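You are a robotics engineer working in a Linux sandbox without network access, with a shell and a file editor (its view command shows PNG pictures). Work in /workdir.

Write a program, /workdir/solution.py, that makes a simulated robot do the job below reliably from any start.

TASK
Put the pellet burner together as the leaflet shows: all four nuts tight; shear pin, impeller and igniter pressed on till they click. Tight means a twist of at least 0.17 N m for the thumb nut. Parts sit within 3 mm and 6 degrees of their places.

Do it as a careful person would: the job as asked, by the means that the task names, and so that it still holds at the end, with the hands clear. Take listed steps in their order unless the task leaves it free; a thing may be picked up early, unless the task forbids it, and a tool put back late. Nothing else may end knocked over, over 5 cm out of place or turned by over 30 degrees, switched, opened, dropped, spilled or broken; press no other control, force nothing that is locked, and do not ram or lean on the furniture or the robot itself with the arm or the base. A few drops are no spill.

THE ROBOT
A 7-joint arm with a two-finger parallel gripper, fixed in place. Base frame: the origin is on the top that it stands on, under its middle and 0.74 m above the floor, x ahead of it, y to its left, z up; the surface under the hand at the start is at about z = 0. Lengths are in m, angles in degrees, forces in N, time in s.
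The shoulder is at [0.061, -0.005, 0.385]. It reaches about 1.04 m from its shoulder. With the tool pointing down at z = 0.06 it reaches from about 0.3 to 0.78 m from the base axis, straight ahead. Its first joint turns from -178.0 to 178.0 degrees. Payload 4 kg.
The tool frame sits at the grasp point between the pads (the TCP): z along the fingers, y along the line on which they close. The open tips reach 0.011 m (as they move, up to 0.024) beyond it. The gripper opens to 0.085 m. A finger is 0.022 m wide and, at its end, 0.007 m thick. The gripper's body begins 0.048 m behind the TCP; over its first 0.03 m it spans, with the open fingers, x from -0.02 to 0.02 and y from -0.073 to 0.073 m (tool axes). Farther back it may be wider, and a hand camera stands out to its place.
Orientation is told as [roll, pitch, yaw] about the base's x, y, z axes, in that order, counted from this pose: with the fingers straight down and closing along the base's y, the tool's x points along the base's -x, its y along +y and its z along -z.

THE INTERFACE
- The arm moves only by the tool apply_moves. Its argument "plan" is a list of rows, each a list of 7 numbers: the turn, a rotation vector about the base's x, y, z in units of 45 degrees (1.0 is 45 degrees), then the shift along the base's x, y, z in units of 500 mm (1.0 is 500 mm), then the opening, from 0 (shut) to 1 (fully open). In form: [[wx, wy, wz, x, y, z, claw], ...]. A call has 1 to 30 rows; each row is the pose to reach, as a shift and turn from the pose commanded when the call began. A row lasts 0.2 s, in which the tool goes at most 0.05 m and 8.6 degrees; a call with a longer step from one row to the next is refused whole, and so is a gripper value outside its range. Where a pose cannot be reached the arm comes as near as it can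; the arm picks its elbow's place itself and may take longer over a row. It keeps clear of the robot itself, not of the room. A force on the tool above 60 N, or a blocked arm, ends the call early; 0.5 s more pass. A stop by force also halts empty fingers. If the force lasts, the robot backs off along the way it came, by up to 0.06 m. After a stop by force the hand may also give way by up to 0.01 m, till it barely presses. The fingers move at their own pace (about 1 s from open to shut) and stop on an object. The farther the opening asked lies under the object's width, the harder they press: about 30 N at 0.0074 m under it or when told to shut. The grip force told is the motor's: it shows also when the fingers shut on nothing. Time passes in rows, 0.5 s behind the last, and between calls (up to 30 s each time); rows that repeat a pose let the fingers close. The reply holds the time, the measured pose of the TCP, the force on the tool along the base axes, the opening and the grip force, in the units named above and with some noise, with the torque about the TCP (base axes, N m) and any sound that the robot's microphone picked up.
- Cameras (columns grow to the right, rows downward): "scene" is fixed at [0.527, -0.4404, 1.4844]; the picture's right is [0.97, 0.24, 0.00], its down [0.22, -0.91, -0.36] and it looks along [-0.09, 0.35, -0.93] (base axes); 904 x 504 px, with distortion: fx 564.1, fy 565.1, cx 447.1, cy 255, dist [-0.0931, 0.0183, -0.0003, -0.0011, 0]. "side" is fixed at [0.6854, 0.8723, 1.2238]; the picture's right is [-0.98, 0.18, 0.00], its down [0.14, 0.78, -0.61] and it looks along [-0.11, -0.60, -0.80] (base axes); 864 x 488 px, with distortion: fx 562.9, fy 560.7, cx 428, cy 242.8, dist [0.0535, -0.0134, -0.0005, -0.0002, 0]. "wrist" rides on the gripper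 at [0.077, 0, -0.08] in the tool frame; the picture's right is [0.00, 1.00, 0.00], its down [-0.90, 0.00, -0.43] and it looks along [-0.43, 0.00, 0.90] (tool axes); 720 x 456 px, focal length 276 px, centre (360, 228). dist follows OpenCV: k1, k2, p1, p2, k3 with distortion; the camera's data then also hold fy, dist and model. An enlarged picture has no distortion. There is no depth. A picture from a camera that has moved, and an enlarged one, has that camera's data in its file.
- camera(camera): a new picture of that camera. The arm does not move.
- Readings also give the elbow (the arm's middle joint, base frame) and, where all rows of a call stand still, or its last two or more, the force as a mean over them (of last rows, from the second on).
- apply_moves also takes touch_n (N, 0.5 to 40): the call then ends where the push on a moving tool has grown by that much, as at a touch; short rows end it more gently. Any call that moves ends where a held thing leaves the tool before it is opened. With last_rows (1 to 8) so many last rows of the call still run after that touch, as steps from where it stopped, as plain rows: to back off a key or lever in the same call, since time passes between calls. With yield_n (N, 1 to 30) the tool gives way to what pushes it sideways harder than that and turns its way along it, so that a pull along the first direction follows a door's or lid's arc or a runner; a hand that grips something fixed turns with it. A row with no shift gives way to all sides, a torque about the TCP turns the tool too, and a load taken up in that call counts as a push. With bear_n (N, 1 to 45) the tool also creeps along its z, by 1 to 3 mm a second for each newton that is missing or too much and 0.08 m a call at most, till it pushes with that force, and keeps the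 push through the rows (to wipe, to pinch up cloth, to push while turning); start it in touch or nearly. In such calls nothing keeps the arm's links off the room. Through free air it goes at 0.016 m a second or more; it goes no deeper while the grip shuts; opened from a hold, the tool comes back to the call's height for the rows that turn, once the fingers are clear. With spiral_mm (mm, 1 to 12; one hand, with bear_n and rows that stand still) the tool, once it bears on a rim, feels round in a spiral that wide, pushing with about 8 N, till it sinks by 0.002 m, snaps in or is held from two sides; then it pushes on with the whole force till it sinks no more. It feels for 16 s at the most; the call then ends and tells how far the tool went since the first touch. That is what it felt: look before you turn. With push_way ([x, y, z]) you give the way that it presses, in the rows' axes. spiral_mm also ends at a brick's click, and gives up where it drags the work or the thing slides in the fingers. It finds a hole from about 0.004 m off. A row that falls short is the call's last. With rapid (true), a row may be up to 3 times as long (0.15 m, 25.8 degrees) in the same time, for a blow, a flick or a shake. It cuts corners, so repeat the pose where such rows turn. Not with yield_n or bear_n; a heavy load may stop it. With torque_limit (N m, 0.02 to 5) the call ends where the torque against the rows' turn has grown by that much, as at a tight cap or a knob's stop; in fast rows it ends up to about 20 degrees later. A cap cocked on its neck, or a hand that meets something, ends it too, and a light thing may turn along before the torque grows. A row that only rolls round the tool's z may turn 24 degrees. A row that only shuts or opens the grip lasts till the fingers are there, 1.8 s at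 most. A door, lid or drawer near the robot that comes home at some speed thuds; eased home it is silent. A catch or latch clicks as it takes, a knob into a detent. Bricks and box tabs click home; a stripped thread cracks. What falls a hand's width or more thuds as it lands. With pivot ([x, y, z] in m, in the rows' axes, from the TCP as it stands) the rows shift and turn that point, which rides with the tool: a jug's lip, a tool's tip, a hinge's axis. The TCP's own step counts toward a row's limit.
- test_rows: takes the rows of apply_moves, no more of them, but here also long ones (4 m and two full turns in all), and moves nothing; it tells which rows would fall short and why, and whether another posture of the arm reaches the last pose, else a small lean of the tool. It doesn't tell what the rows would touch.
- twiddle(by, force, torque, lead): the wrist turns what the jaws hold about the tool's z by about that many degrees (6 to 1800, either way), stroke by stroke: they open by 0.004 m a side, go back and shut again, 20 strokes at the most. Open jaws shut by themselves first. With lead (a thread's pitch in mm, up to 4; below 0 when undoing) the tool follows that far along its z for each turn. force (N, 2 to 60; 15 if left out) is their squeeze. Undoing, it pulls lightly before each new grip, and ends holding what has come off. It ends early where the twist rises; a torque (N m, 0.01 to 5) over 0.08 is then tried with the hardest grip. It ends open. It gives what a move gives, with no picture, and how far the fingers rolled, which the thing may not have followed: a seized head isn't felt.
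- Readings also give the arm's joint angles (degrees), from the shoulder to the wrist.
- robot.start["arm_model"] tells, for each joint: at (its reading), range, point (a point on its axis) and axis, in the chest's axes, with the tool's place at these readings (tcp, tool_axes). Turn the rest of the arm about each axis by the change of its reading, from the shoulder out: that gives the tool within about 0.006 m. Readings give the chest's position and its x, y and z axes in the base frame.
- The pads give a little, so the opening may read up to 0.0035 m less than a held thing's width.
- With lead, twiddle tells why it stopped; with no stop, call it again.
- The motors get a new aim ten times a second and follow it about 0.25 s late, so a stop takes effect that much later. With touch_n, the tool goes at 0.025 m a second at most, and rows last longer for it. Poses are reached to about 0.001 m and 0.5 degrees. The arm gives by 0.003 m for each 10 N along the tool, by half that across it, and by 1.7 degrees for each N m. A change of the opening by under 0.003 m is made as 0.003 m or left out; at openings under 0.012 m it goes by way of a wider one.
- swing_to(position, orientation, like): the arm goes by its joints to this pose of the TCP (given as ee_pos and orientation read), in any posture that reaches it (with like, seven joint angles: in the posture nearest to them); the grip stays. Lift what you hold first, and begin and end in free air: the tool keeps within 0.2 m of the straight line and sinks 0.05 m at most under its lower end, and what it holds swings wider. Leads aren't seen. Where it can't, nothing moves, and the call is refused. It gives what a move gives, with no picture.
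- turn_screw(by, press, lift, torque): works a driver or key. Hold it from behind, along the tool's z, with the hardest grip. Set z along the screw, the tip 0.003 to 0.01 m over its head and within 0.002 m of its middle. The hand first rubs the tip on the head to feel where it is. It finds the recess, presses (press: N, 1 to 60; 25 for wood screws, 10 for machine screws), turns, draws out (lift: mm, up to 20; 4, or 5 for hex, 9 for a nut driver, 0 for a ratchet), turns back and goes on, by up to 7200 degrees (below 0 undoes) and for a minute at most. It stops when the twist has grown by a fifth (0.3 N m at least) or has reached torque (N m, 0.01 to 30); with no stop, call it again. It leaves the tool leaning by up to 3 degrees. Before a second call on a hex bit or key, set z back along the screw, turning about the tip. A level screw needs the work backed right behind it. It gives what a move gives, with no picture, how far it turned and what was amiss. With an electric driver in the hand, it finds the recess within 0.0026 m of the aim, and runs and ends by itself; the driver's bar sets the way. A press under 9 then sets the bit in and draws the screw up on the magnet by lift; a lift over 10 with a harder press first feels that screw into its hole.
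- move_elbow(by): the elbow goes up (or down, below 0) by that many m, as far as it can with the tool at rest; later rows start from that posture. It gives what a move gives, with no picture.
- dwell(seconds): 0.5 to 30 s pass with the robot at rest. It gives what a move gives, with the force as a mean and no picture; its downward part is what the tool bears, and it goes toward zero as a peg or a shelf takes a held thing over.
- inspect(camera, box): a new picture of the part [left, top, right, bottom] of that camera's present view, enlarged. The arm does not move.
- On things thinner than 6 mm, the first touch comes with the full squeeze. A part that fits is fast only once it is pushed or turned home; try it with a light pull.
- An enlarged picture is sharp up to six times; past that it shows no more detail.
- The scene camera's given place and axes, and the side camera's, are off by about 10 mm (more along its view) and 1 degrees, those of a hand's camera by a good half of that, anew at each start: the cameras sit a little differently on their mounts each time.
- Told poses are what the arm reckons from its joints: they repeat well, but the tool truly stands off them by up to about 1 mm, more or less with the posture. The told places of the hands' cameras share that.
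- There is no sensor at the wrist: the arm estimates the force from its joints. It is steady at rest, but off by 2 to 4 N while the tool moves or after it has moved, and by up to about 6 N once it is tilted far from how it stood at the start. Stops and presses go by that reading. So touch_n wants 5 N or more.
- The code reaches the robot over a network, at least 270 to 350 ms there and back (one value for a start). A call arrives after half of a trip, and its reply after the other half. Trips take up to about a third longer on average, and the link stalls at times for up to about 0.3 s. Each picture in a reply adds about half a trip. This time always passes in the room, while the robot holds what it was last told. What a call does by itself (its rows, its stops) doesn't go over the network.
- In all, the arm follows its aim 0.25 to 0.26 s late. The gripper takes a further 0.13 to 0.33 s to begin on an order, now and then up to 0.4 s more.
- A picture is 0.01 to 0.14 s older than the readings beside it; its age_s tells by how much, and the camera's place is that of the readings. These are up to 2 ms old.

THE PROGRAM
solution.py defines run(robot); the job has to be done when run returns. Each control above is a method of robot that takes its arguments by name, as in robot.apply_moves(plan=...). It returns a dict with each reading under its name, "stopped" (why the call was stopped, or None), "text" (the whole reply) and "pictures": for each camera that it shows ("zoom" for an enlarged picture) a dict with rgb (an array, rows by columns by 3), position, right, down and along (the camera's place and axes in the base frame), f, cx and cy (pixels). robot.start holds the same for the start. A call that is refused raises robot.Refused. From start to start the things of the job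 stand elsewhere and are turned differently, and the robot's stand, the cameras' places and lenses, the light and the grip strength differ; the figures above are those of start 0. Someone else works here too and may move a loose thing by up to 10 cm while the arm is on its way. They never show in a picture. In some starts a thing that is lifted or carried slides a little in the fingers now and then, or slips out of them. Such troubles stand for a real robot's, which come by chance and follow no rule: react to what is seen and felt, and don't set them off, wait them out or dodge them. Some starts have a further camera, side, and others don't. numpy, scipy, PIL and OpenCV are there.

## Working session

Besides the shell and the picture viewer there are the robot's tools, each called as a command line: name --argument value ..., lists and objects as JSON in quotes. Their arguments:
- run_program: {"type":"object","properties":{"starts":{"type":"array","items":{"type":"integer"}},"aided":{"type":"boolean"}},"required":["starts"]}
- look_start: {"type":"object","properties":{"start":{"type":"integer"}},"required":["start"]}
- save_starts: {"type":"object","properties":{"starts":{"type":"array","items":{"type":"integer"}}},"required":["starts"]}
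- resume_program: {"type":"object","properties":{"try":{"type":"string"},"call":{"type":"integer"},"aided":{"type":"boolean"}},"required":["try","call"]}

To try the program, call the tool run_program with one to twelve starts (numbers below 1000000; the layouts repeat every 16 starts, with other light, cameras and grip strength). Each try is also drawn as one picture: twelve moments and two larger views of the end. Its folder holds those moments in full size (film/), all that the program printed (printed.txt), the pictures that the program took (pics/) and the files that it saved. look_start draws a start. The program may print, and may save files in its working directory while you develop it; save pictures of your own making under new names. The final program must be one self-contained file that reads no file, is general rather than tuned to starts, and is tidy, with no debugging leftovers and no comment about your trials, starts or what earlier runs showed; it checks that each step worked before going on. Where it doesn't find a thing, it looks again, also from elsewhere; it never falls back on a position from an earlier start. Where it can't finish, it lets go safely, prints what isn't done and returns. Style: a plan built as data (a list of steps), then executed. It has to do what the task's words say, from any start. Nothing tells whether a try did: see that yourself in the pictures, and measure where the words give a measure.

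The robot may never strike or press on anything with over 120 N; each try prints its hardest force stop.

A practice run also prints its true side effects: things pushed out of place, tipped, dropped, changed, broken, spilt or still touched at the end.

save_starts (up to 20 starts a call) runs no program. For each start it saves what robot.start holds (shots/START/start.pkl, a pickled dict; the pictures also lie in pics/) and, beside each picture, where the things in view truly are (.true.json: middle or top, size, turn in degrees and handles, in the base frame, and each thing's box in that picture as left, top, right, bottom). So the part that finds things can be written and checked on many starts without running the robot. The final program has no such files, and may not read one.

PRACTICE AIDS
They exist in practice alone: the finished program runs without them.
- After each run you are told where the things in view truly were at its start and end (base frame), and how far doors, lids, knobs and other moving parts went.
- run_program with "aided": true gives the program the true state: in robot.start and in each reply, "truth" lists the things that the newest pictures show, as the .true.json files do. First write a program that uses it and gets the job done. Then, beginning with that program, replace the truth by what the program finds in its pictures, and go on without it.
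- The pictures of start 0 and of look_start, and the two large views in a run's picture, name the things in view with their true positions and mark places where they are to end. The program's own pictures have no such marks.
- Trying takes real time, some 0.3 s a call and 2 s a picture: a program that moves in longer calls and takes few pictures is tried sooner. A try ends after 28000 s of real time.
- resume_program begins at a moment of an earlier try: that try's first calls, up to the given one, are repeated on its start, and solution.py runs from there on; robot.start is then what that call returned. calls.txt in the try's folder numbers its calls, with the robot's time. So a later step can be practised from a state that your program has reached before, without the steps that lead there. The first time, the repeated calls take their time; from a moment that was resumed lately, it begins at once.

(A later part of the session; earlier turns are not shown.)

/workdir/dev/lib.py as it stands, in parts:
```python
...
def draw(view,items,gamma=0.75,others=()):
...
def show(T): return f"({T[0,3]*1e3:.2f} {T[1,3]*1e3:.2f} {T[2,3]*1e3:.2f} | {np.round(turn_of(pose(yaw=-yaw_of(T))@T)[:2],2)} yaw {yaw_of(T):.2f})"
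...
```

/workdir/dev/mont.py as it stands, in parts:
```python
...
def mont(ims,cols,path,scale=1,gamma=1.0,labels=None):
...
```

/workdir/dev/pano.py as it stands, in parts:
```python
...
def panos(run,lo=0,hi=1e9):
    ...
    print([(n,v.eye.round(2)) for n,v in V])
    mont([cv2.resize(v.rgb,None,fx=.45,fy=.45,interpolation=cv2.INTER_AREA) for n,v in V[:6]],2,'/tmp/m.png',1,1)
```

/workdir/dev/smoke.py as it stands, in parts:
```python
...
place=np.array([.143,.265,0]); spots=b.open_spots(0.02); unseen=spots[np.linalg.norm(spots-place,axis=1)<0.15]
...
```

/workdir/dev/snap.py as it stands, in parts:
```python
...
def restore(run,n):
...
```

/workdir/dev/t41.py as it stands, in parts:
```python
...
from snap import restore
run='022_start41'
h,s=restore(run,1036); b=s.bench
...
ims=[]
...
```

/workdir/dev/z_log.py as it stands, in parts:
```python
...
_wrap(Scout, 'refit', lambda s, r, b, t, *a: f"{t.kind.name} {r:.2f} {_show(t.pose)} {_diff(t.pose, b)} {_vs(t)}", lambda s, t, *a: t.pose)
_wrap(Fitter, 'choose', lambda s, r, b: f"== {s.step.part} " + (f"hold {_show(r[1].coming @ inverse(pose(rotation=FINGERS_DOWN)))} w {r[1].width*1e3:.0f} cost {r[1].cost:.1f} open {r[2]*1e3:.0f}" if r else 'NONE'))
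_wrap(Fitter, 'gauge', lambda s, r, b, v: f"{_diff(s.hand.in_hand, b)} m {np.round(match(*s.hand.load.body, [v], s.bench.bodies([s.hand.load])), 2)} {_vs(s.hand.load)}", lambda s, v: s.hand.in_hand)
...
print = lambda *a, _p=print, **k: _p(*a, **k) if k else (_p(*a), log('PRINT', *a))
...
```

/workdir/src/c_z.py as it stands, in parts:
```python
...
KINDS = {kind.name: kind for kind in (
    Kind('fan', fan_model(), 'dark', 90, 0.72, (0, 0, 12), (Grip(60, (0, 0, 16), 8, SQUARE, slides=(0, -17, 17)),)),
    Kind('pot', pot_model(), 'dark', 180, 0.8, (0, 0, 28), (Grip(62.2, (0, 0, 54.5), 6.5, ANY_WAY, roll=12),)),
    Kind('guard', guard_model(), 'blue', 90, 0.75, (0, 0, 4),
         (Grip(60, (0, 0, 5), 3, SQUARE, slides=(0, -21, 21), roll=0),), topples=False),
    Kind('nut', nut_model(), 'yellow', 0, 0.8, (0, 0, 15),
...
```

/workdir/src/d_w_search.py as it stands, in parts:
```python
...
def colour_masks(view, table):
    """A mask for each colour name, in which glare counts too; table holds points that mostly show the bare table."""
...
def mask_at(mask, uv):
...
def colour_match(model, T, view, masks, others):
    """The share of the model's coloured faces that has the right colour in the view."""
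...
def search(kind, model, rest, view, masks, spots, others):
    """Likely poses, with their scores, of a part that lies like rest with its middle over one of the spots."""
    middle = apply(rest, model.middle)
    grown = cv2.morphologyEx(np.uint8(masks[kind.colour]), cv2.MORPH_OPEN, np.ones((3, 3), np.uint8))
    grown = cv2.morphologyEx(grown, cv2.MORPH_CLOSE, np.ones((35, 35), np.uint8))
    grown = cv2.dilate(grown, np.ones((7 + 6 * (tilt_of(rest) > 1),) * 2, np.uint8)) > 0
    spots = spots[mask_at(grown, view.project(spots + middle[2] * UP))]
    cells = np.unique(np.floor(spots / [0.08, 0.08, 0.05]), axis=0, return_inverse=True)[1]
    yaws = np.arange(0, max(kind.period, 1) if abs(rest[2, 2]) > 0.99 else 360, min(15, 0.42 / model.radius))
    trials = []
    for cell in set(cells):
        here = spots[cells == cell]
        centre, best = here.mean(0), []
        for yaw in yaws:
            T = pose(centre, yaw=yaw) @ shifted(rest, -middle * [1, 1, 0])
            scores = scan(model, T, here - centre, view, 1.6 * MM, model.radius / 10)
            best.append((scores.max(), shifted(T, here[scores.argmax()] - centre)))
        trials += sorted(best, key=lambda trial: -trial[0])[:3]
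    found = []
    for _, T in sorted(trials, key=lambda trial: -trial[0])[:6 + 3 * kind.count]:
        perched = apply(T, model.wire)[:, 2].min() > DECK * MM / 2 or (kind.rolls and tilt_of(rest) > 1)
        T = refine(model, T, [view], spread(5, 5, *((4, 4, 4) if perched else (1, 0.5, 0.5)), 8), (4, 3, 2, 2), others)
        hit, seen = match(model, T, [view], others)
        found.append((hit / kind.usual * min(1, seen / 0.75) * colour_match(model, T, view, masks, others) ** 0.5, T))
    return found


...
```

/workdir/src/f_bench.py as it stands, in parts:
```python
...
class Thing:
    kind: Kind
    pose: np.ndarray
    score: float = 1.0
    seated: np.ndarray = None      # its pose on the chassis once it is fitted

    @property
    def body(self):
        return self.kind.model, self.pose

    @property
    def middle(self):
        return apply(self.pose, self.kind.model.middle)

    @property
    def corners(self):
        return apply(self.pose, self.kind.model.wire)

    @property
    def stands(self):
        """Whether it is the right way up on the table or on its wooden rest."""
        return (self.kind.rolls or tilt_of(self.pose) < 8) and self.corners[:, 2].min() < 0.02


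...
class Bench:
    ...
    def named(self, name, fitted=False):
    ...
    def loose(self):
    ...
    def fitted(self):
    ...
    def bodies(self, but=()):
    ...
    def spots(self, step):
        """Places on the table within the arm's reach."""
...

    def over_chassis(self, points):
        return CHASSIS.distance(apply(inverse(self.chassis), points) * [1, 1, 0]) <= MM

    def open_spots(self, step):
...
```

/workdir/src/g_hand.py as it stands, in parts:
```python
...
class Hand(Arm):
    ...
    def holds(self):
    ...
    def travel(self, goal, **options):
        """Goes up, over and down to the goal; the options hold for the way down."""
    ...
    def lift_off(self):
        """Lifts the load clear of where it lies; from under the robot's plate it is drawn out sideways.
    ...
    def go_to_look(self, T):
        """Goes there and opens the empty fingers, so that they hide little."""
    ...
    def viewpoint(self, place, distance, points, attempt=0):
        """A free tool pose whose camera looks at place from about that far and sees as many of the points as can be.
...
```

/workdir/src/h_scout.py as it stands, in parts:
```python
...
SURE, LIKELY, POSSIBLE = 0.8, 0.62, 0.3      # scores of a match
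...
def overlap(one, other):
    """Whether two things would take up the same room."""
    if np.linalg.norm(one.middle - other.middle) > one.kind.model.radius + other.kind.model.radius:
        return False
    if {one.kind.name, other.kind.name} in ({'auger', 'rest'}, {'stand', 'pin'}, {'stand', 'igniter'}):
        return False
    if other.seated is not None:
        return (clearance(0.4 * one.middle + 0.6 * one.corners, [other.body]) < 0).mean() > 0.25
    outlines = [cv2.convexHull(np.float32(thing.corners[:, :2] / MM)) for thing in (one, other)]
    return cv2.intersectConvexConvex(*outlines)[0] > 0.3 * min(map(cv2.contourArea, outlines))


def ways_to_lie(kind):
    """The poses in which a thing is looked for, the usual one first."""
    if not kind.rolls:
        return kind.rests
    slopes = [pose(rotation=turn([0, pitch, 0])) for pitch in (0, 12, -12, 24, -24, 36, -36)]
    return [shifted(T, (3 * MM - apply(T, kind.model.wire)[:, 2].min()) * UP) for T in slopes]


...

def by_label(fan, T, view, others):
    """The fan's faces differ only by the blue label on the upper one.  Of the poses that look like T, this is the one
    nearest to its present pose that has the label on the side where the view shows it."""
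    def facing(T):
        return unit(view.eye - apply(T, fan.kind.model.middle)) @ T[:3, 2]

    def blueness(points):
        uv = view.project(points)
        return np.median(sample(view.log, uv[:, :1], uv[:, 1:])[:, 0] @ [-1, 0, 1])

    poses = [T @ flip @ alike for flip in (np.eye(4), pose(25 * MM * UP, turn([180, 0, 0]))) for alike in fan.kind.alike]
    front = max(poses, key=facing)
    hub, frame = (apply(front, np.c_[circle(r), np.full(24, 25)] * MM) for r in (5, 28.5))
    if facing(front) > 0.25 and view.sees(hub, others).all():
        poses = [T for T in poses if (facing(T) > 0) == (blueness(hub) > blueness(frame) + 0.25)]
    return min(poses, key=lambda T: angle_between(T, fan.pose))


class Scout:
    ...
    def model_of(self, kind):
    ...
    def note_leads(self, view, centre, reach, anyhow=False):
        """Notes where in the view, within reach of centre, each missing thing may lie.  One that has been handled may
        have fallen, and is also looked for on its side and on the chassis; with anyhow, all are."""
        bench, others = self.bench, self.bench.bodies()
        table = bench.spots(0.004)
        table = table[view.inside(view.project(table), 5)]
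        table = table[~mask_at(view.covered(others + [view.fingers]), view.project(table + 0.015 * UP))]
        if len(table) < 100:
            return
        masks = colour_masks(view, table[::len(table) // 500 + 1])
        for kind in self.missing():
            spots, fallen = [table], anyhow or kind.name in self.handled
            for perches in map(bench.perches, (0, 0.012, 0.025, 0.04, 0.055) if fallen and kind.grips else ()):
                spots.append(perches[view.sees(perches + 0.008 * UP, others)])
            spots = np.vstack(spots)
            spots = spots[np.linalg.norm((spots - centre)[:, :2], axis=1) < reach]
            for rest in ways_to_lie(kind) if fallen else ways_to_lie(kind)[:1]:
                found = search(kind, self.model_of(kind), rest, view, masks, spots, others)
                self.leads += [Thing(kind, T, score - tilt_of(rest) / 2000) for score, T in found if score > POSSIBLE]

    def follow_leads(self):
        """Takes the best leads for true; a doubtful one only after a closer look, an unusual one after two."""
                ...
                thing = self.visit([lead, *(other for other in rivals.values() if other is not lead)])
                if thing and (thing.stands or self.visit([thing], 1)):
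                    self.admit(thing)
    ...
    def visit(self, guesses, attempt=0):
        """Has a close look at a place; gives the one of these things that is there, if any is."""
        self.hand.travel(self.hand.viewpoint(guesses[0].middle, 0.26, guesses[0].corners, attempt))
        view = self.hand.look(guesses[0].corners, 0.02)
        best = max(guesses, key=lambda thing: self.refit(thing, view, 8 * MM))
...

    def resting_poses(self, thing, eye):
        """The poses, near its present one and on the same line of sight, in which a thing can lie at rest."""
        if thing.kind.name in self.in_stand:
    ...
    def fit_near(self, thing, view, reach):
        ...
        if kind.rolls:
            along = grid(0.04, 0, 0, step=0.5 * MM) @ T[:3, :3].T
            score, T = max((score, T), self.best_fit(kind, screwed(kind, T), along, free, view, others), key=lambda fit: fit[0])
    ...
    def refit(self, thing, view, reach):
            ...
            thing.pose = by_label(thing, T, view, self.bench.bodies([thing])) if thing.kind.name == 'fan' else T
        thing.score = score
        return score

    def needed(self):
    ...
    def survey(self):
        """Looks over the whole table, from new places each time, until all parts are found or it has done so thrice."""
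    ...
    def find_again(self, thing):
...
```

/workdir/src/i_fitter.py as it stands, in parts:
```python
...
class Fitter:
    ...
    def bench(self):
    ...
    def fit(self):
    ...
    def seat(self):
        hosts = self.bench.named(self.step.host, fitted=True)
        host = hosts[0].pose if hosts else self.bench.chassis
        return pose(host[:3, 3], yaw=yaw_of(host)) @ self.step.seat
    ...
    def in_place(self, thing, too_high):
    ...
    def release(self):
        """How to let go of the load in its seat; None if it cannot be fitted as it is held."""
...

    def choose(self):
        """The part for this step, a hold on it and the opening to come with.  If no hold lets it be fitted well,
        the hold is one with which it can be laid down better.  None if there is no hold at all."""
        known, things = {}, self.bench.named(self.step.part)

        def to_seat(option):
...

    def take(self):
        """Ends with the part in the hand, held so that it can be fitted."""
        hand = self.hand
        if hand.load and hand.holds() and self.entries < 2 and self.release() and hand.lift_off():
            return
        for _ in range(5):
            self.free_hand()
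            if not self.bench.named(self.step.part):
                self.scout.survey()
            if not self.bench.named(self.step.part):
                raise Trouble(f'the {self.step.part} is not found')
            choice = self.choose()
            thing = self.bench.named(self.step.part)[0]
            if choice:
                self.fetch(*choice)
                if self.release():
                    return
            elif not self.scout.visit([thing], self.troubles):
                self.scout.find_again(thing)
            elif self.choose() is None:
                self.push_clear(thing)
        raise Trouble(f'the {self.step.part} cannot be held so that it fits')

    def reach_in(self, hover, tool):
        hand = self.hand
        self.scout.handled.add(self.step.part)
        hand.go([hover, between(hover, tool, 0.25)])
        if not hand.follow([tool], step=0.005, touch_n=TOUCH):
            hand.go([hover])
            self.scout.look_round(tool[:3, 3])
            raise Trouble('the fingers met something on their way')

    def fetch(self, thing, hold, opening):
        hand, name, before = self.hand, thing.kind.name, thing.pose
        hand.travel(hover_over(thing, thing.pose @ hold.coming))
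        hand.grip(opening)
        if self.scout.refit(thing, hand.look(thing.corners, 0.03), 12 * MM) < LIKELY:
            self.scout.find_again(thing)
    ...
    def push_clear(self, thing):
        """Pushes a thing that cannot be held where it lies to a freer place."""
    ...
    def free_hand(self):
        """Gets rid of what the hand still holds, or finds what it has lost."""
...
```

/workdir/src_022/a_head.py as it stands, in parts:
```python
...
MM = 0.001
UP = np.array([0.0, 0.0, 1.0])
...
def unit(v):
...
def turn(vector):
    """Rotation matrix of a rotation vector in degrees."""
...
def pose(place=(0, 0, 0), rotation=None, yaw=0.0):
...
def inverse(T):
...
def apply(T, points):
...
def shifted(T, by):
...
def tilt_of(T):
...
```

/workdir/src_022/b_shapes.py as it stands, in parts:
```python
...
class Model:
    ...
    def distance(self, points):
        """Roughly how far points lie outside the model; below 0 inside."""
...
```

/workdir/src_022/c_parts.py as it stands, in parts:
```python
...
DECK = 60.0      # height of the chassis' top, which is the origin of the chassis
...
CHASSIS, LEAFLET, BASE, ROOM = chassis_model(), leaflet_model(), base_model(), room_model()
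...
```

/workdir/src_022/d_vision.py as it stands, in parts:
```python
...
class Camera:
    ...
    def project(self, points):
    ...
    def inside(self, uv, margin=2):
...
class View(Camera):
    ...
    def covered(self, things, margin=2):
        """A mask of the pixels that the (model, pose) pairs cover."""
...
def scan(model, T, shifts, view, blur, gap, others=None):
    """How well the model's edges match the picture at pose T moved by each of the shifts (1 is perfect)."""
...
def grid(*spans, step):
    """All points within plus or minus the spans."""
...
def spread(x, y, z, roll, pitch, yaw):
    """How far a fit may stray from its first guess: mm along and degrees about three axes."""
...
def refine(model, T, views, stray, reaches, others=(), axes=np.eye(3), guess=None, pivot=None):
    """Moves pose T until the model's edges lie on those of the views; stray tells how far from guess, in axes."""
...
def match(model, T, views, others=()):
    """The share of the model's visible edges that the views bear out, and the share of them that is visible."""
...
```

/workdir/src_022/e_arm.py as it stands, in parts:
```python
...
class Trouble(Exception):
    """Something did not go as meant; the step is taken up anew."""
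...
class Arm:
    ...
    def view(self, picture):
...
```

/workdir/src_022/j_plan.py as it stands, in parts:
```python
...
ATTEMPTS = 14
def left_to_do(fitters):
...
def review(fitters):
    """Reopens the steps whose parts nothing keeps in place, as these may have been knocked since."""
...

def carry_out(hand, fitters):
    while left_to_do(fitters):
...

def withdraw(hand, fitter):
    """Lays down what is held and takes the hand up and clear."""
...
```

```bash
cd /workdir/dev; cat t41.py; cat > t41b.py <<'E'
from pano import *
from snap import restore
run='022_start41'
h,s=restore(run,1036); ch,V=panos(run,885,1036); b=s.bench
K=KINDS['auger']; c=np.array([.292,.042,.127]); ims=[]
for n,v in V:
    uv=v.project(c[None])[0]
    if v.inside(uv[None],60)[0]:
        u,w=uv.astype(int); im=cv2.copyMakeBorder(v.rgb,250,250,250,250,0)[w:w+500,u:u+500].copy()
        cv2.putText(im,str(n),(10,30),0,1,(255,0,0),2); ims.append(im); print(n,v.eye.round(2))
mont(ims[:8],4,'/tmp/m.png',1,1)
E
python t41b.py
```

```text
from pano import *
from snap import restore
run='022_start41'
h,s=restore(run,1036); b=s.bench
ch,V=panos(run,885,912)
print([n for n,v in V])
ims=[]
for n,v in V[:3]: ims.append(cv2.resize((255*(v.rgb/255.)**0.75).astype(np.uint8),None,fx=0.5,fy=0.5,interpolation=cv2.INTER_AREA))
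cv2.imwrite('/tmp/a.png',np.vstack(ims)[:,:,::-1])
890 [0.42 0.04 0.34]
899 [0.4  0.18 0.32]
908 [0.49 0.05 0.32]
924 [ 0.46 -0.23  0.58]
936 [0.3  0.42 0.42]
942 [0.15 0.51 0.28]
964 [ 0.24 -0.32  0.56]
970 [ 0.45 -0.    0.4 ]
976 [0.37 0.53 0.56]
982 [0.26 0.33 0.4 ]
1024 [0.46 0.23 0.58]
1030 [0.29 0.4  0.58]
```

View /tmp/m.png

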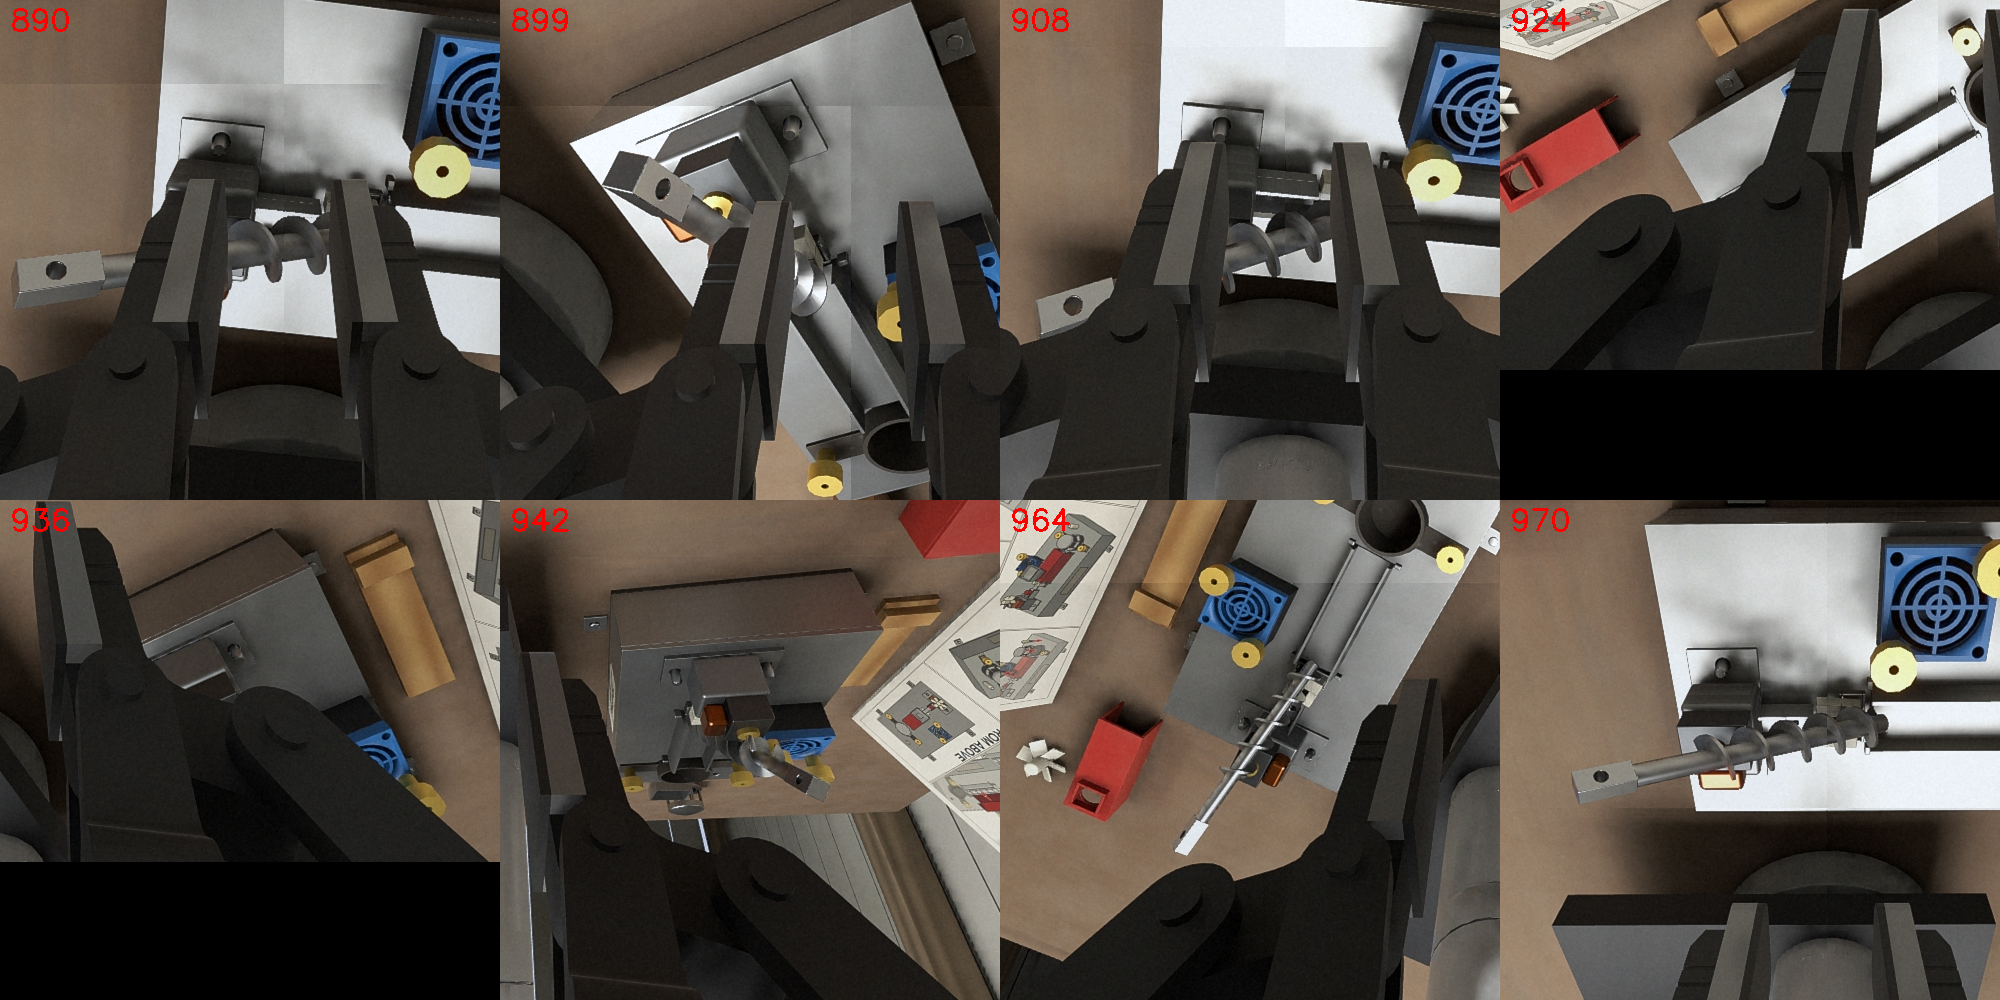

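```bash
cd /workdir/dev; cat > t41c.py <<'E'
from pano import *
from snap import restore
run='022_start41'
h,s=restore(run,1036); ch,V=panos(run,960,980); b=s.bench; V=dict(V)
K=KINDS['auger']; c=np.array([.292,.042,.127])
best=[]
for pitch in (10,15,20,25,30):
  for yaw in (-101,-98,-95,-92):
    for roll in range(0,360,30):
        T=pose([0,0,0],turn([0,0,yaw])@turn([0,pitch,0])@turn([roll,0,0])); T=shifted(T,c-apply(T,K.model.middle))
        sh=grid(.012,.012,.012,step=.003)
        sc=sum(scan(K.model,T,sh,V[k],1.6*MM,K.model.radius/20) for k in (964,970))
        best.append((sc.max(),pitch,yaw,roll,shifted(T,sh[sc.argmax()])))
best.sort(key=lambda x:-x[0]); print([x[:4] for x in best[:5]])
T=refine(K.model,best[0][4],[V[964],V[970]],spread(5,5,5,20,5,5),(4,3,2,1.5,1))
print(show(T),apply(T,K.model.middle),[match(K.model,T,[V[k]]) for k in (964,970)], apply(T,K.model.wire)[:,2].min())
pickle.dump(T,open('/tmp/aug41.pkl','wb'))
mont([draw(V[k],[(K.model,T)]) for k in (964,970)],2,'/tmp/m.png',1,.7)
for k in (964,970):
    v=V[k]; tab=b.spots(0.004); tab=tab[v.inside(v.project(tab),5)]
    tab=tab[~mask_at(v.covered(b.bodies()+[v.fingers]),v.project(tab+0.015*UP))]
    masks=colour_masks(v,tab[::len(tab)//500+1]); print('colour',colour_match(K.model,T,v,masks,b.bodies()), 'seen',match(K.model,T,[v],b.bodies()), overlap(Thing(K,T),b.named('motor')[0]) if b.named('motor') else [t.kind.name for t in b.things if overlap(Thing(K,T),t)])
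print([(t.kind.name,t.seated is not None) for t in b.things])
E
python t41c.py
```

```text
[(np.float32(0.47793606), 30, -95, 300), (np.float32(0.44636542), 30, -95, 330), (np.float32(0.42809767), 30, -95, 0), (np.float32(0.41541308), 30, -95, 30), (np.float32(0.41126788), 30, -92, 300)]
(299.47 109.52 170.68 | [-60.11  29.05] yaw -96.29) [0.292 0.041 0.127] [(np.float64(0.47369140878327676), np.float64(0.866822429906542)), (np.float64(0.5878053102077745), np.float64(1.0))] 0.06684719217576415
colour 0.9908256880733946 seen (np.float64(0.4749716558340424), np.float64(0.8644859813084113)) True
colour 0.9973614775725593 seen (np.float64(0.5933611259942374), np.float64(0.9906367041198502)) True
[('spreader', False), ('fan', True), ('nut', True), ('nut', True), ('funnel', False), ('bearing', False), ('nut', True), ('nut', True), ('cover', False), ('impeller', False), ('pot', True), ('motor', False), ('mug', False), ('stand', False), ('igniter', False), ('pin', False), ('guard', True), ('rest', False)]
```

```bash
cd /workdir; cat dev/ed.sh; dev/ed.sh <<'E'
sub('src/h_scout.py','''    if other.seated is not None:
        return (clearance''','''    if other.corners[:, 2].max() > DECK * MM and other.corners[:, 2].min() > 0.005:
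        return (clearance''')
E
cd dev; cat > t41d.py <<'E'
from pano import *
from snap import restore
run='022_start41'
h,s=restore(run,1036); ch,V=panos(run,960,1036); b=s.bench
s.handled.add('auger'); s.missing=lambda:[KINDS['auger']]; ims=[]
for n,v in V:
    t0=time.process_time(); s.leads=[]; s.note_leads(v,v.eye,0.55)
    L=[l for l in sorted(s.leads,key=lambda l:-l.score) if not any(overlap(l,o) for o in b.things)]
    print(n,f'{time.process_time()-t0:.1f}s',[(round(l.score,2),(l.middle*1e3).round().astype(int).tolist(),round(tilt_of(l.pose))) for l in L[:5]])
    if L: ims.append(draw(v,[l.body for l in L[:3]]))
mont(ims[:6],2,'/tmp/m.png',1,.65)
E
python t41d.py
```

```text
#!/bin/bash
# runs an edit script from stdin
cd /workdir/dev; (echo "from sub import *"; cat) | python -
964 14.5s [(np.float64(0.66), [293, 38, 127], 36), (np.float64(0.63), [294, 43, 120], 35), (np.float64(0.54), [295, 45, 116], 29), (np.float64(0.51), [293, 36, 130], 37), (np.float64(0.5), [294, 37, 120], 28)]
970 9.3s [(np.float64(0.81), [89, 227, 66], 38), (np.float64(0.66), [331, -417, 65], 38), (np.float64(0.61), [283, -7, 90], 26), (np.float64(0.52), [83, -132, 65], 37), (np.float64(0.51), [267, -36, 75], 28)]
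976 7.4s [(np.float64(0.37), [738, 447, 51], 23), (np.float64(0.37), [735, 230, 33], 11), (np.float64(0.34), [726, 234, 46], 23)]
982 9.9s [(np.float64(0.53), [480, -138, 65], 35), (np.float64(0.5), [270, -90, 137], 35), (np.float64(0.5), [305, -171, 111], 26), (np.float64(0.49), [278, -116, 121], 35), (np.float64(0.49), [267, -73, 139], 26)]
1005 4.6s [(np.float64(0.45), [46, -720, 26], 29), (np.float64(0.41), [-38, -720, 26], 31), (np.float64(0.4), [-1, -708, 47], 37), (np.float64(0.39), [-43, -721, 26], 16), (np.float64(0.39), [-43, -722, 25], 16)]
1011 12.7s [(np.float64(0.45), [735, -268, 27], 13), (np.float64(0.44), [106, -707, 50], 31), (np.float64(0.43), [732, -357, 31], 13), (np.float64(0.42), [174, -716, 35], 12), (np.float64(0.42), [735, -473, 27], 10)]
1017 11.8s [(np.float64(0.55), [216, -705, 53], 35), (np.float64(0.54), [165, -698, 65], 37), (np.float64(0.53), [272, -702, 56], 35), (np.float64(0.51), [105, -702, 57], 37), (np.float64(0.49), [152, -713, 39], 30)]
1024 9.0s [(np.float64(0.54), [738, 234, 35], 10), (np.float64(0.5), [737, 260, 36], 14), (np.float64(0.49), [730, 262, 51], 23), (np.float64(0.45), [389, 9, 119], 43), (np.float64(0.43), [394, 16, 101], 13)]
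1030 8.1s [(np.float64(0.58), [110, 108, 51], 30), (np.float64(0.38), [731, 314, 34], 12), (np.float64(0.38), [120, 559, 48], 24), (np.float64(0.37), [735, 387, 28], 10)]
```

View /tmp/m.png

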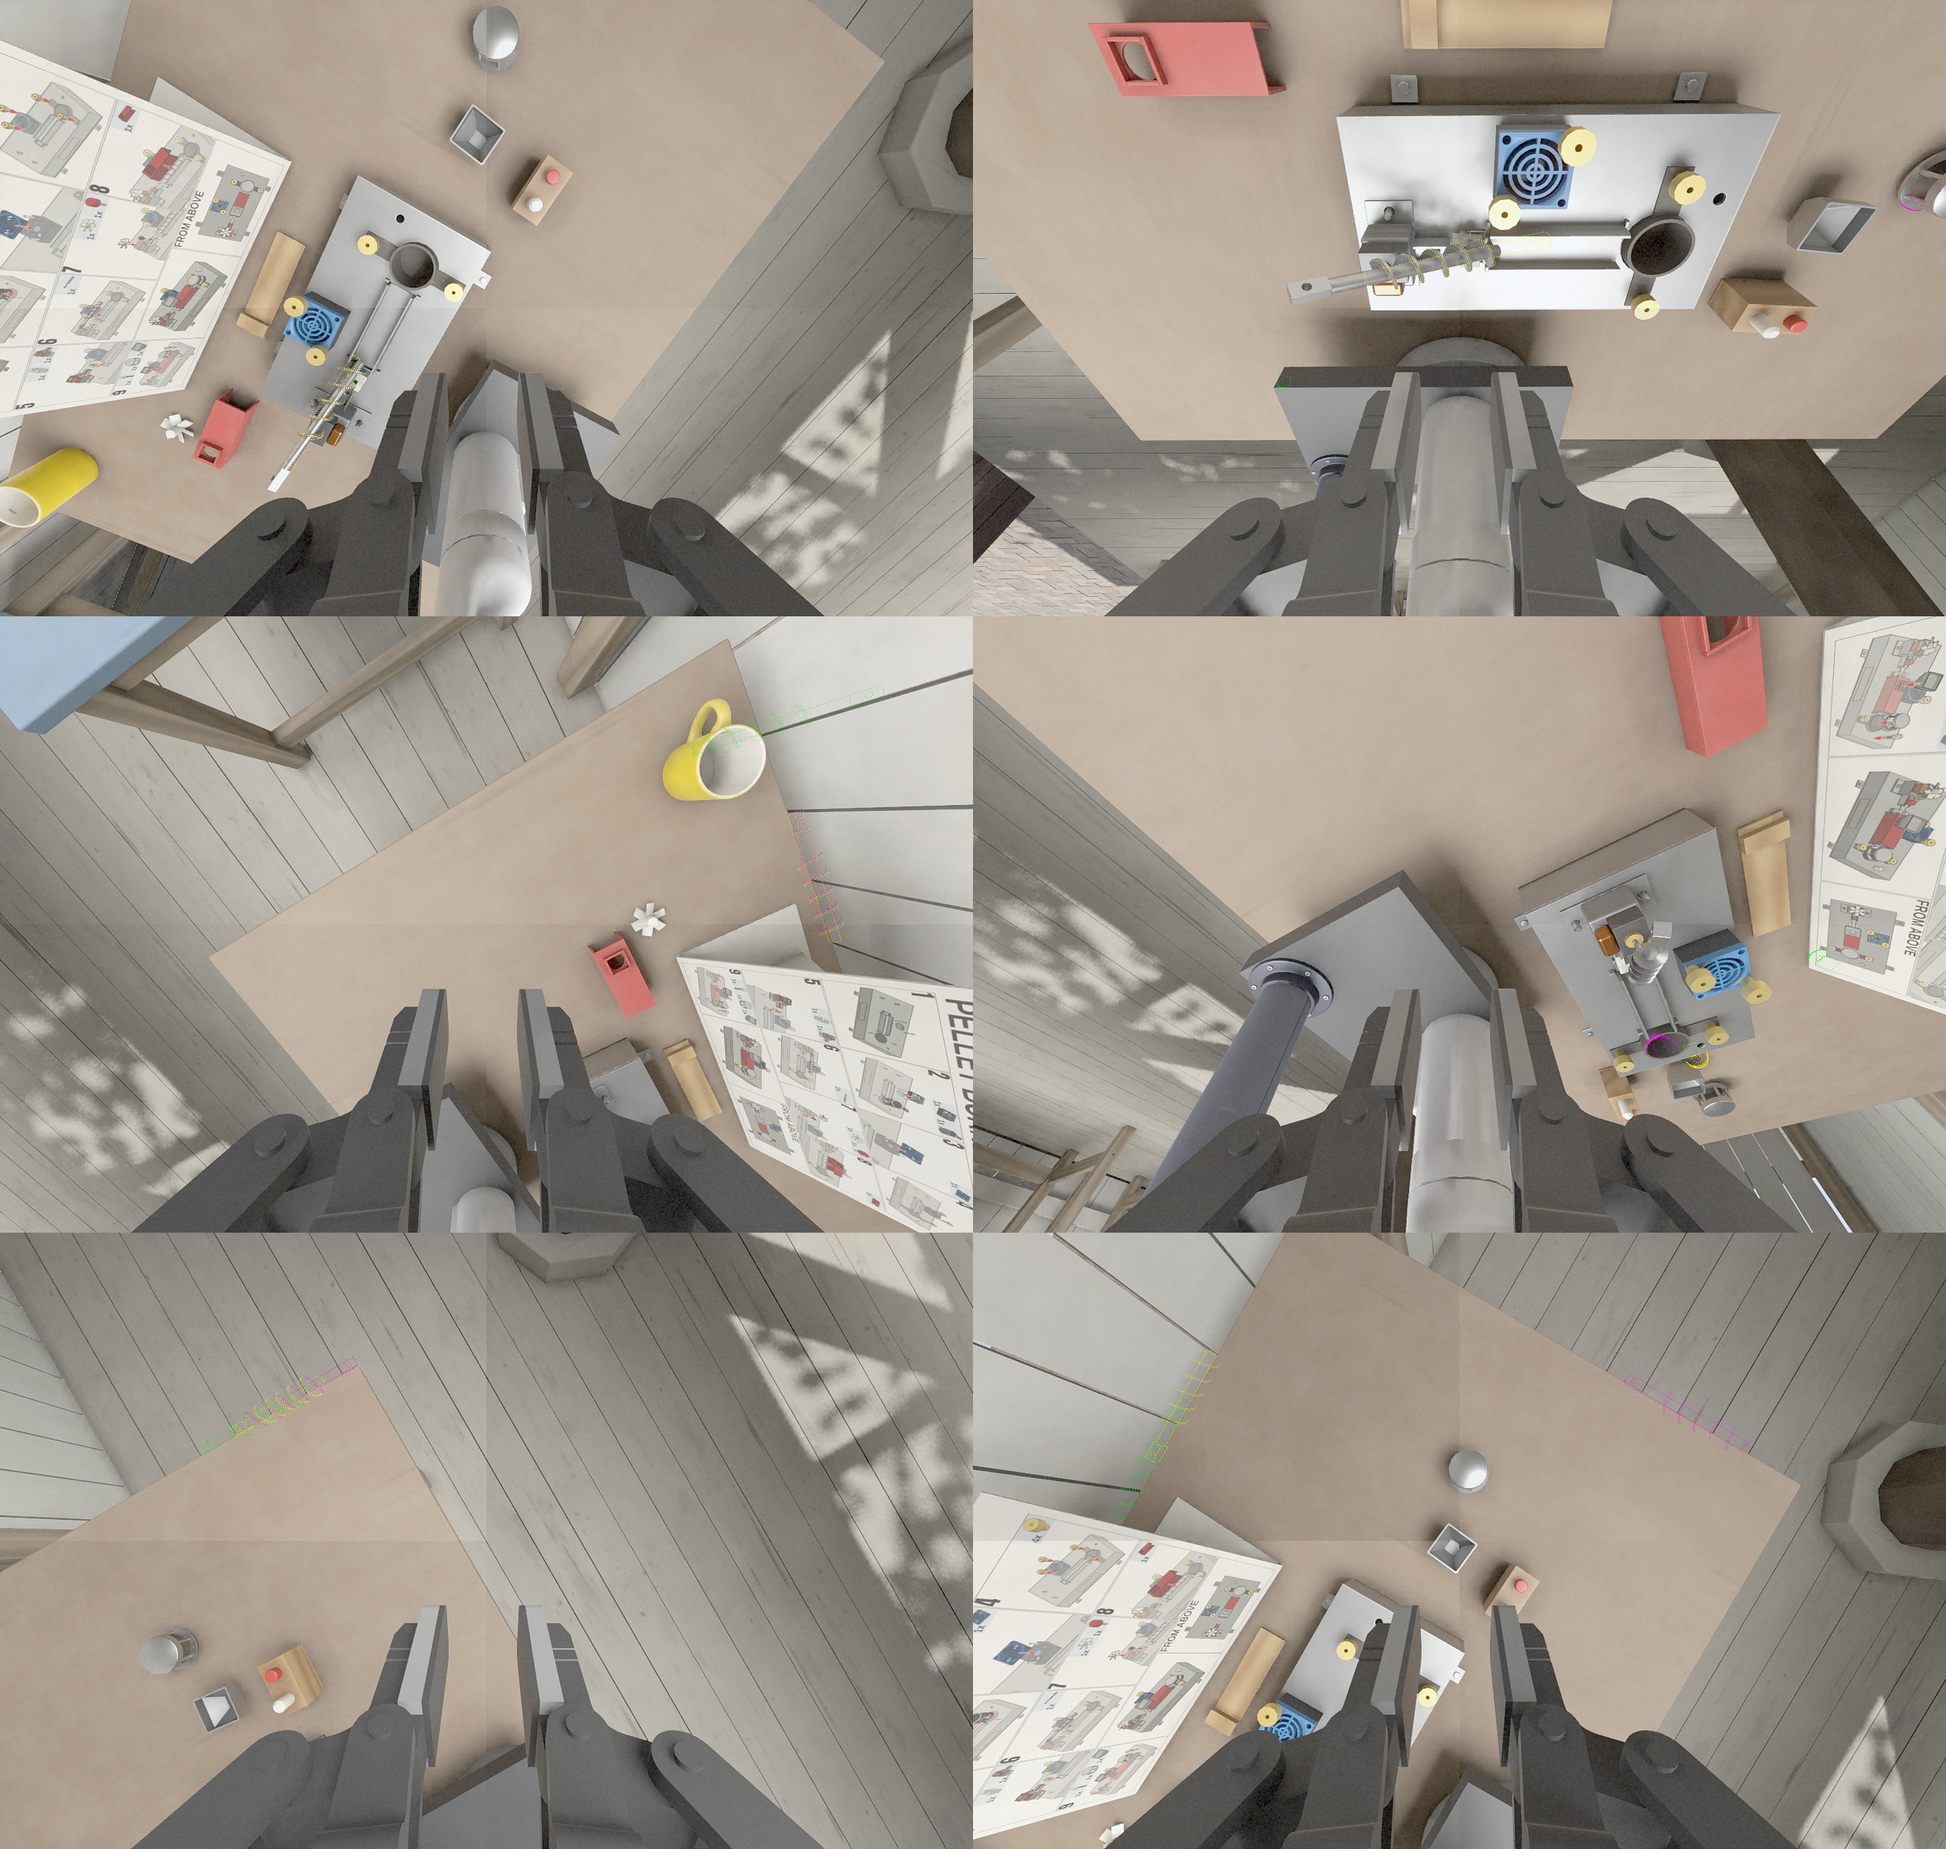

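```bash
cd /workdir; dev/ed.sh <<'E'
sub('src/h_scout.py','''    if other.corners[:, 2].max() > DECK * MM and other.corners[:, 2].min() > 0.005:
''','''    if other.seated is not None or other.corners[:, 2].min() > 0.01:
''')
sub('src/h_scout.py','(0, 12, -12, 24, -24, 36, -36)','(0, 14, -14, 28, -28, 42, -42)')
sub('src/h_scout.py','''                found = search(kind, self.model_of(kind), rest, view, masks, spots, others)
''','''                propped = kind.rolls and tilt_of(rest) > 1
                places = spots[bench.over_chassis(spots, 0.07)] if propped else spots
                found = search(kind, self.model_of(kind), rest, view, masks, places, others)
''')
sub('src/f_bench.py','''    def over_chassis(self, points):
        return CHASSIS.distance(apply(inverse(self.chassis), points) * [1, 1, 0]) <= MM
''','''    def over_chassis(self, points, margin=MM):
        return CHASSIS.distance(apply(inverse(self.chassis), points) * [1, 1, 0]) <= margin
''')
sub('src/d_w_search.py','''            scores = scan(model, T, here - centre, view, 1.6 * MM, model.radius / 10)
            best.append((scores.max(), shifted(T, here[scores.argmax()] - centre)))
''','''            end_on = kind.rolls and abs(T[:3, 0] @ unit(view.eye - centre)) > 0.8
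            if not end_on:
                scores = scan(model, T, here - centre, view, 1.6 * MM, model.radius / 10)
                best.append((scores.max(), shifted(T, here[scores.argmax()] - centre)))
''')
sub('src/h_scout.py','grid(0.04, 0, 0, step=0.5 * MM)','grid(0.075, 0, 0, step=0.5 * MM)')
sub('src/f_bench.py','''    seated: np.ndarray = None      # its pose on the chassis once it is fitted
''','''    seated: np.ndarray = None      # its pose on the chassis once it is fitted
    view: View = None              # the picture in which it was last measured
''')
sub('src/h_scout.py','''        thing.score = score
        return score
''','''        thing.score, thing.view = score, view
        return score
''')
sub('src/h_scout.py','if thing and (thing.stands or self.visit([thing], 1)):','if thing and (thing.stands or self.borne_out(thing)):')
sub('src/h_scout.py','''        self.hand.travel(self.hand.viewpoint(guesses[0].middle, 0.26, guesses[0].corners, attempt))
''','''        self.hand.go_to_look(self.hand.viewpoint(guesses[0].middle, 0.26, guesses[0].corners, attempt))
''')
sub('src/h_scout.py','''    def resting_poses(self, thing, eye):
''','''    def borne_out(self, thing):
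        """Looks at an oddly lying thing from elsewhere; True if one pose fits this view and the one it was found in."""
        first = thing.pose, thing.view
        self.visit([thing], 1)
        second, others = (thing.pose, thing.view), self.bench.bodies([thing])
        fits = [fit_in_both(thing.kind, T, view, other, others) for (T, view), (_, other) in ((first, second), (second, first))]
        thing.score, thing.pose = max(fits, key=lambda fit: fit[0])
        return thing.score > LIKELY

    def resting_poses(self, thing, eye):
''')
sub('src/h_scout.py','''def by_label(''','''def fit_in_both(kind, T, view, other, others):
    """The (score, pose) in two views of a thing that fits the first at pose T, but may be nearer or farther."""
    model = kind.model
    shifts = np.arange(-25, 26)[:, None] * MM * unit(apply(T, model.middle) - view.eye)
    T = shifted(T, shifts[scan(model, T, shifts, other, 1.5 * MM, model.radius / 20, others).argmax()])
    T = refine(model, T, [view, other], spread(4, 4, 4, 8, 8, 8), (3, 2, 1.5, 1, 1), others)
    return min(match(model, T, [one], others)[0] for one in (view, other)) / kind.usual, T


def by_label(''')
E
cd dev; python t41d.py
```

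```text
964 10.4s [(np.float64(0.62), [294, 40, 129], 45), (np.float64(0.59), [297, 36, 132], 40), (np.float64(0.55), [295, 43, 121], 33), (np.float64(0.51), [293, 35, 123], 29), (np.float64(0.51), [294, 39, 127], 30)]
970 8.5s [(np.float64(0.78), [297, 38, 134], 37), (np.float64(0.56), [295, 37, 132], 28), (np.float64(0.51), [267, -36, 75], 28), (np.float64(0.48), [296, 39, 130], 30), (np.float64(0.43), [290, -6, 106], 29)]
976 3.3s []
982 8.2s [(np.float64(0.31), [295, -116, 127], 43), (np.float64(0.29), [278, -13, 136], 31), (np.float64(0.29), [321, -63, 122], 34), (np.float64(0.28), [282, -2, 142], 41)]
1005 1.3s []
1011 6.5s [(np.float64(0.38), [375, -217, 130], 43)]
1017 6.8s [(np.float64(0.38), [340, -227, 137], 44), (np.float64(0.35), [323, -195, 153], 29), (np.float64(0.3), [312, -210, 105], 26), (np.float64(0.29), [331, -201, 172], 40), (np.float64(0.29), [323, -174, 155], 28)]
1024 5.7s [(np.float64(0.43), [390, 11, 123], 37), (np.float64(0.42), [221, 99, 92], 18), (np.float64(0.41), [248, 100, 95], 19), (np.float64(0.38), [394, -2, 86], 5), (np.float64(0.38), [402, -2, 59], 34)]
1030 3.7s [(np.float64(0.53), [116, 111, 71], 45), (np.float64(0.49), [110, 89, 52], 30), (np.float64(0.44), [487, -67, 75], 46), (np.float64(0.37), [489, -60, 51], 31)]
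```

```bash
cd /workdir; dev/ed.sh <<'E'
sub('src/i_fitter.py','''        hosts = self.bench.named(self.step.host, fitted=True)
''','''        hosts = self.bench.named(self.step.host, fitted=True) or self.bench.named(self.step.host)
''')
sub('src/i_fitter.py','''    def choose(self):
        """The part for this step, a hold on it and the opening to come with.  If no hold lets it be fitted well,
        the hold is one with which it can be laid down better.  None if there is no hold at all."""
        known, things = {}, self.bench.named(self.step.part)
''','''    def choose(self, things):
        """One of these things, a hold on it and the opening to come with.  If no hold lets it be fitted well,
        the hold is one with which it can be laid down better.  None if there is no hold at all."""
        known = {}
''')
cut('src/i_fitter.py','    def take(self):','    def reach_in(','''    def take(self):
        """Ends with the part in the hand, held so that it can be fitted."""
        hand, name = self.hand, self.step.part
        held = hand.load and hand.load.kind.name == name and hand.holds()
        if held and self.entries < 2 and self.release() and hand.lift_off():
            return
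        for _ in range(5):
            self.free_hand()
            if not self.bench.named(name):
                self.scout.survey()
            if not self.bench.named(name):
                raise Trouble(f'the {name} is not found')
            self.pick(self.bench.named(name))
            if hand.load and self.release():
                return
        raise Trouble(f'the {name} cannot be held so that it fits')

    def pick(self, things):
        """Takes one of these things; if none can be held, looks at one anew and pushes it to a freer place."""
        choice = self.choose(things)
        if choice:
            self.fetch(*choice)
        elif not self.scout.visit(things[:1], self.troubles):
            self.scout.find_again(things[0])
        elif self.choose(things) is None:
            self.push_clear(things[0])

    def put_by(self, thing):
        """Takes a part that has fallen on the chassis off it."""
        if not self.hand.load:
            self.pick([thing])
        if not self.hand.load:
            self.troubles += 1
            raise Trouble(f'the {thing.kind.name} lies in the way')
        self.free_hand()

''')
cut('src/j_plan.py','def carry_out(','def withdraw(','''def strays(fitters):
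    """The parts of later steps that lie on the chassis but not in their places, each with its fitter."""
    first, *later = left_to_do(fitters)
    for thing in first.bench.loose():
        own = [fitter for fitter in later if fitter.step.part == thing.kind.name != first.step.part]
        on_chassis = first.bench.over_chassis(thing.middle[None])[0]
        if own and on_chassis and not any(fitter.in_place(thing, fitter.step.tight) for fitter in own):
            yield own[0], thing


def carry_out(hand, fitters):
    while left_to_do(fitters):
        fitter, stray = next(strays(fitters), (left_to_do(fitters)[0], None))
        try:
            if hand.load and not hand.holds():
                fitter.free_hand()
                review(fitters)
            elif stray:
                fitter.put_by(stray)
            else:
                fitter.fit()
                hand.bench.failures.clear()
        except Trouble as trouble:
            print(f'{fitter.step.part}: {trouble}')
            hand.bench.failures.append(hand.goal)
            fitter.troubles += 1
            if fitter.troubles >= ATTEMPTS:
                raise Trouble(f'the {fitter.step.part} could not be fitted')


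''')
sub('src/i_fitter.py','''            self.troubles += 1
            raise Trouble(f'the {thing.kind.name} lies in the way')''','''            raise Trouble(f'the {thing.kind.name} lies in the way')''')
sub('dev/z_log.py',"lambda s, r, b: f\"== {s.step.part} \"","lambda s, r, b, *a: f\"== {s.step.part} \"")
E
cat >> /tmp/x <<'E'
E
grep -n "choose()" dev/*.py; cat dev/z_nonuts.py dev/plan.py dev/smoke.py
```

```text
dev/plan.py:29:        c=f.choose()
dev/t24.py:17:t,hd,op=f.choose()
dev/t24b.py:8:    t,hd,op=f.choose()
PLAN[3:7] = []
from lib import *
from det import NAMES
NAMES=dict(NAMES,**{'igniter rod':'igniter','shear pin':'pin'})
CAL=pickle.load(open('/workdir/dev/cal.pkl','rb')); DET={r[0]:r for r in pickle.load(open('/workdir/dev/det.pkl','rb'))}
class FakeHand: pass
def world(k):
    st=pickle.load(open(f'/workdir/shots/{k}/start.pkl','rb'))
    kin=Kinematics(st); b=Bench(kin,CAL[k][0])
    b.leaflet=DET[k][1] if k in DET else b.chassis@at_mm(0,220,-60)
    for t in truth(k):
        if t['name'] not in NAMES: continue
        K=KINDS[NAMES[t['name']]]; T=pose(yaw=t['yaw']); T=shifted(T,t['centre']-apply(T,K.model.middle))
        if K.name not in('auger','pin','igniter'): T[2,3]=0
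        if any(o.kind is K and apart(o.pose,T)<0.01 for o in b.things): continue
        b.things.append(Thing(K,T))
    ig=b.named('igniter')[0].pose
    b.things.append(Thing(KINDS['stand'],ig@inverse(IN_STAND['igniter'])))
    if k in DET:
        c=[(s,T) for s,n,T,v in DET[k][2] if n=='rest']
        if c: b.things.append(Thing(KINDS['rest'],max(c,key=lambda x:x[0])[1]))
    b.things.append(Thing(KINDS['mug'],b.chassis@at_mm(-525,350,-60)))
    h=FakeHand(); h.bench=b; h.kinematics=kin; h.hand=h
    return b,h
def desc(h): 
    return f"t{tool_tilt(h.tool):.0f}"+("P" if abs(h.width-0.026)<1e-4 else "")+(f"r{angle_between(h.tool,h.coming):.0f}" if angle_between(h.tool,h.coming)>1 else '')
def do(b,f):
    s=''; step=f.step
    for _ in range(5):
        c=f.choose()
        if c is None:
            th=b.named(step.part)[0]
            try: tool,shift=best_push(b,th)
            except Trouble: return s+'NONE',None
            th.pose=shifted(th.pose,shift-0.006*unit(shift)); s+='PUSH>'; continue
        th,h,op=c
        c,rel=f.release_for(th,h,{})
        s+=desc(h)+(f"o{(op-h.width)*500:.0f}" if op-h.width<0.013 else '')
        if rel: 
            th.pose=f.seat()@rel.turn
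            if step.part=='nut':
                th.pose=shifted(th.pose,6*MM*UP)
                try: st=best_stroke(b,th); s+=f"s{15*(len(st)-1)}l{tool_tilt(st[0]):.0f}"
                except Trouble: s+='NOSTROKE'
                th.pose=shifted(th.pose,-6*MM*UP)
            th.seated=inverse(b.chassis)@th.pose
            return s+(f"d{rel.drop}" if rel.drop else '')+(f"c{c:.0f}" if c>1.5 else ''),th
        _,rest,lying=best_rest(th.kind,h); th.pose=pose(th.middle*[1,1,0])@lying
        place,_=parking_place(b,th,h,rest,lying,f.next_holds(th)); th.pose=place@inverse(rest)@lying; s+=f'>PARK{tilt_of(rest):.0f}/{tilt_of(lying):.0f}>'; f.parkings+=1
    return s+'LOOP',None
def one(k,prep=None):
    b,h=world(k); out=[]; t0=time.time()
    for step in PLAN:
        f=Fitter(h,step)
        if not b.named(step.part): continue
        if prep: prep(b,step)
        s,th=do(b,f)
        if th is None and b.named(step.part):
            th=b.named(step.part)[0]; th.pose=f.seat(); th.seated=inverse(b.chassis)@th.pose
        out.append(step.part[:3]+':'+s)
    return f"{k} {time.time()-t0:.0f}s "+' '.join(out)
if __name__=='__main__':
    from multiprocessing import Pool
    for r in Pool(2).imap(one,list(map(int,sys.argv[1:])) or range(16)): print(r,flush=True)
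from pano import *
from snap import restore
h,s=restore('019_start18',49); b=s.bench; h.width=0.085
for r in range(4):
    t0=time.time(); S=s.next_stations(); spots=b.open_spots(0.04)
    seen=sum(s.shown_from(T,spots) for T in s.stations)
    print(f'{time.time()-t0:.1f}s',[(round(b.kinematics.bearing(T[:3,3])),round(np.linalg.norm((T[:3,3]-b.kinematics.shoulder)[:2]),2),round(T[2,3],2),round(tool_tilt(T))) for T in S],len(spots),'unseen',(seen==0).sum(), (spots[seen==0][:,:2]*1e3).round().astype(int).tolist()[:12])
place=np.array([.143,.265,0]); spots=b.open_spots(0.02); unseen=spots[np.linalg.norm(spots-place,axis=1)<0.15]
for a in range(3):
    t0=time.time(); T=h.viewpoint(place,0.36,unseen,a); c=Camera(T@WRIST_CAMERA,h.mount,0.085); n=len(unseen); unseen=unseen[~c.sees(unseen,b.furniture())]
    print(f'{time.time()-t0:.1f}s',c.eye.round(2),round(tool_tilt(T)),n,len(unseen))
    if len(unseen)<4: break
th=Thing(KINDS['fan'],pose([.110,.189,0],yaw=53))
for a in range(4):
    t0=time.time(); T=h.viewpoint(th.middle,0.26,th.corners,a); c=Camera(T@WRIST_CAMERA,h.mount,0.085); print(f'{time.time()-t0:.1f}s',c.eye.round(2),round(tool_tilt(T)),c.sees(th.corners,b.furniture()).mean())
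```

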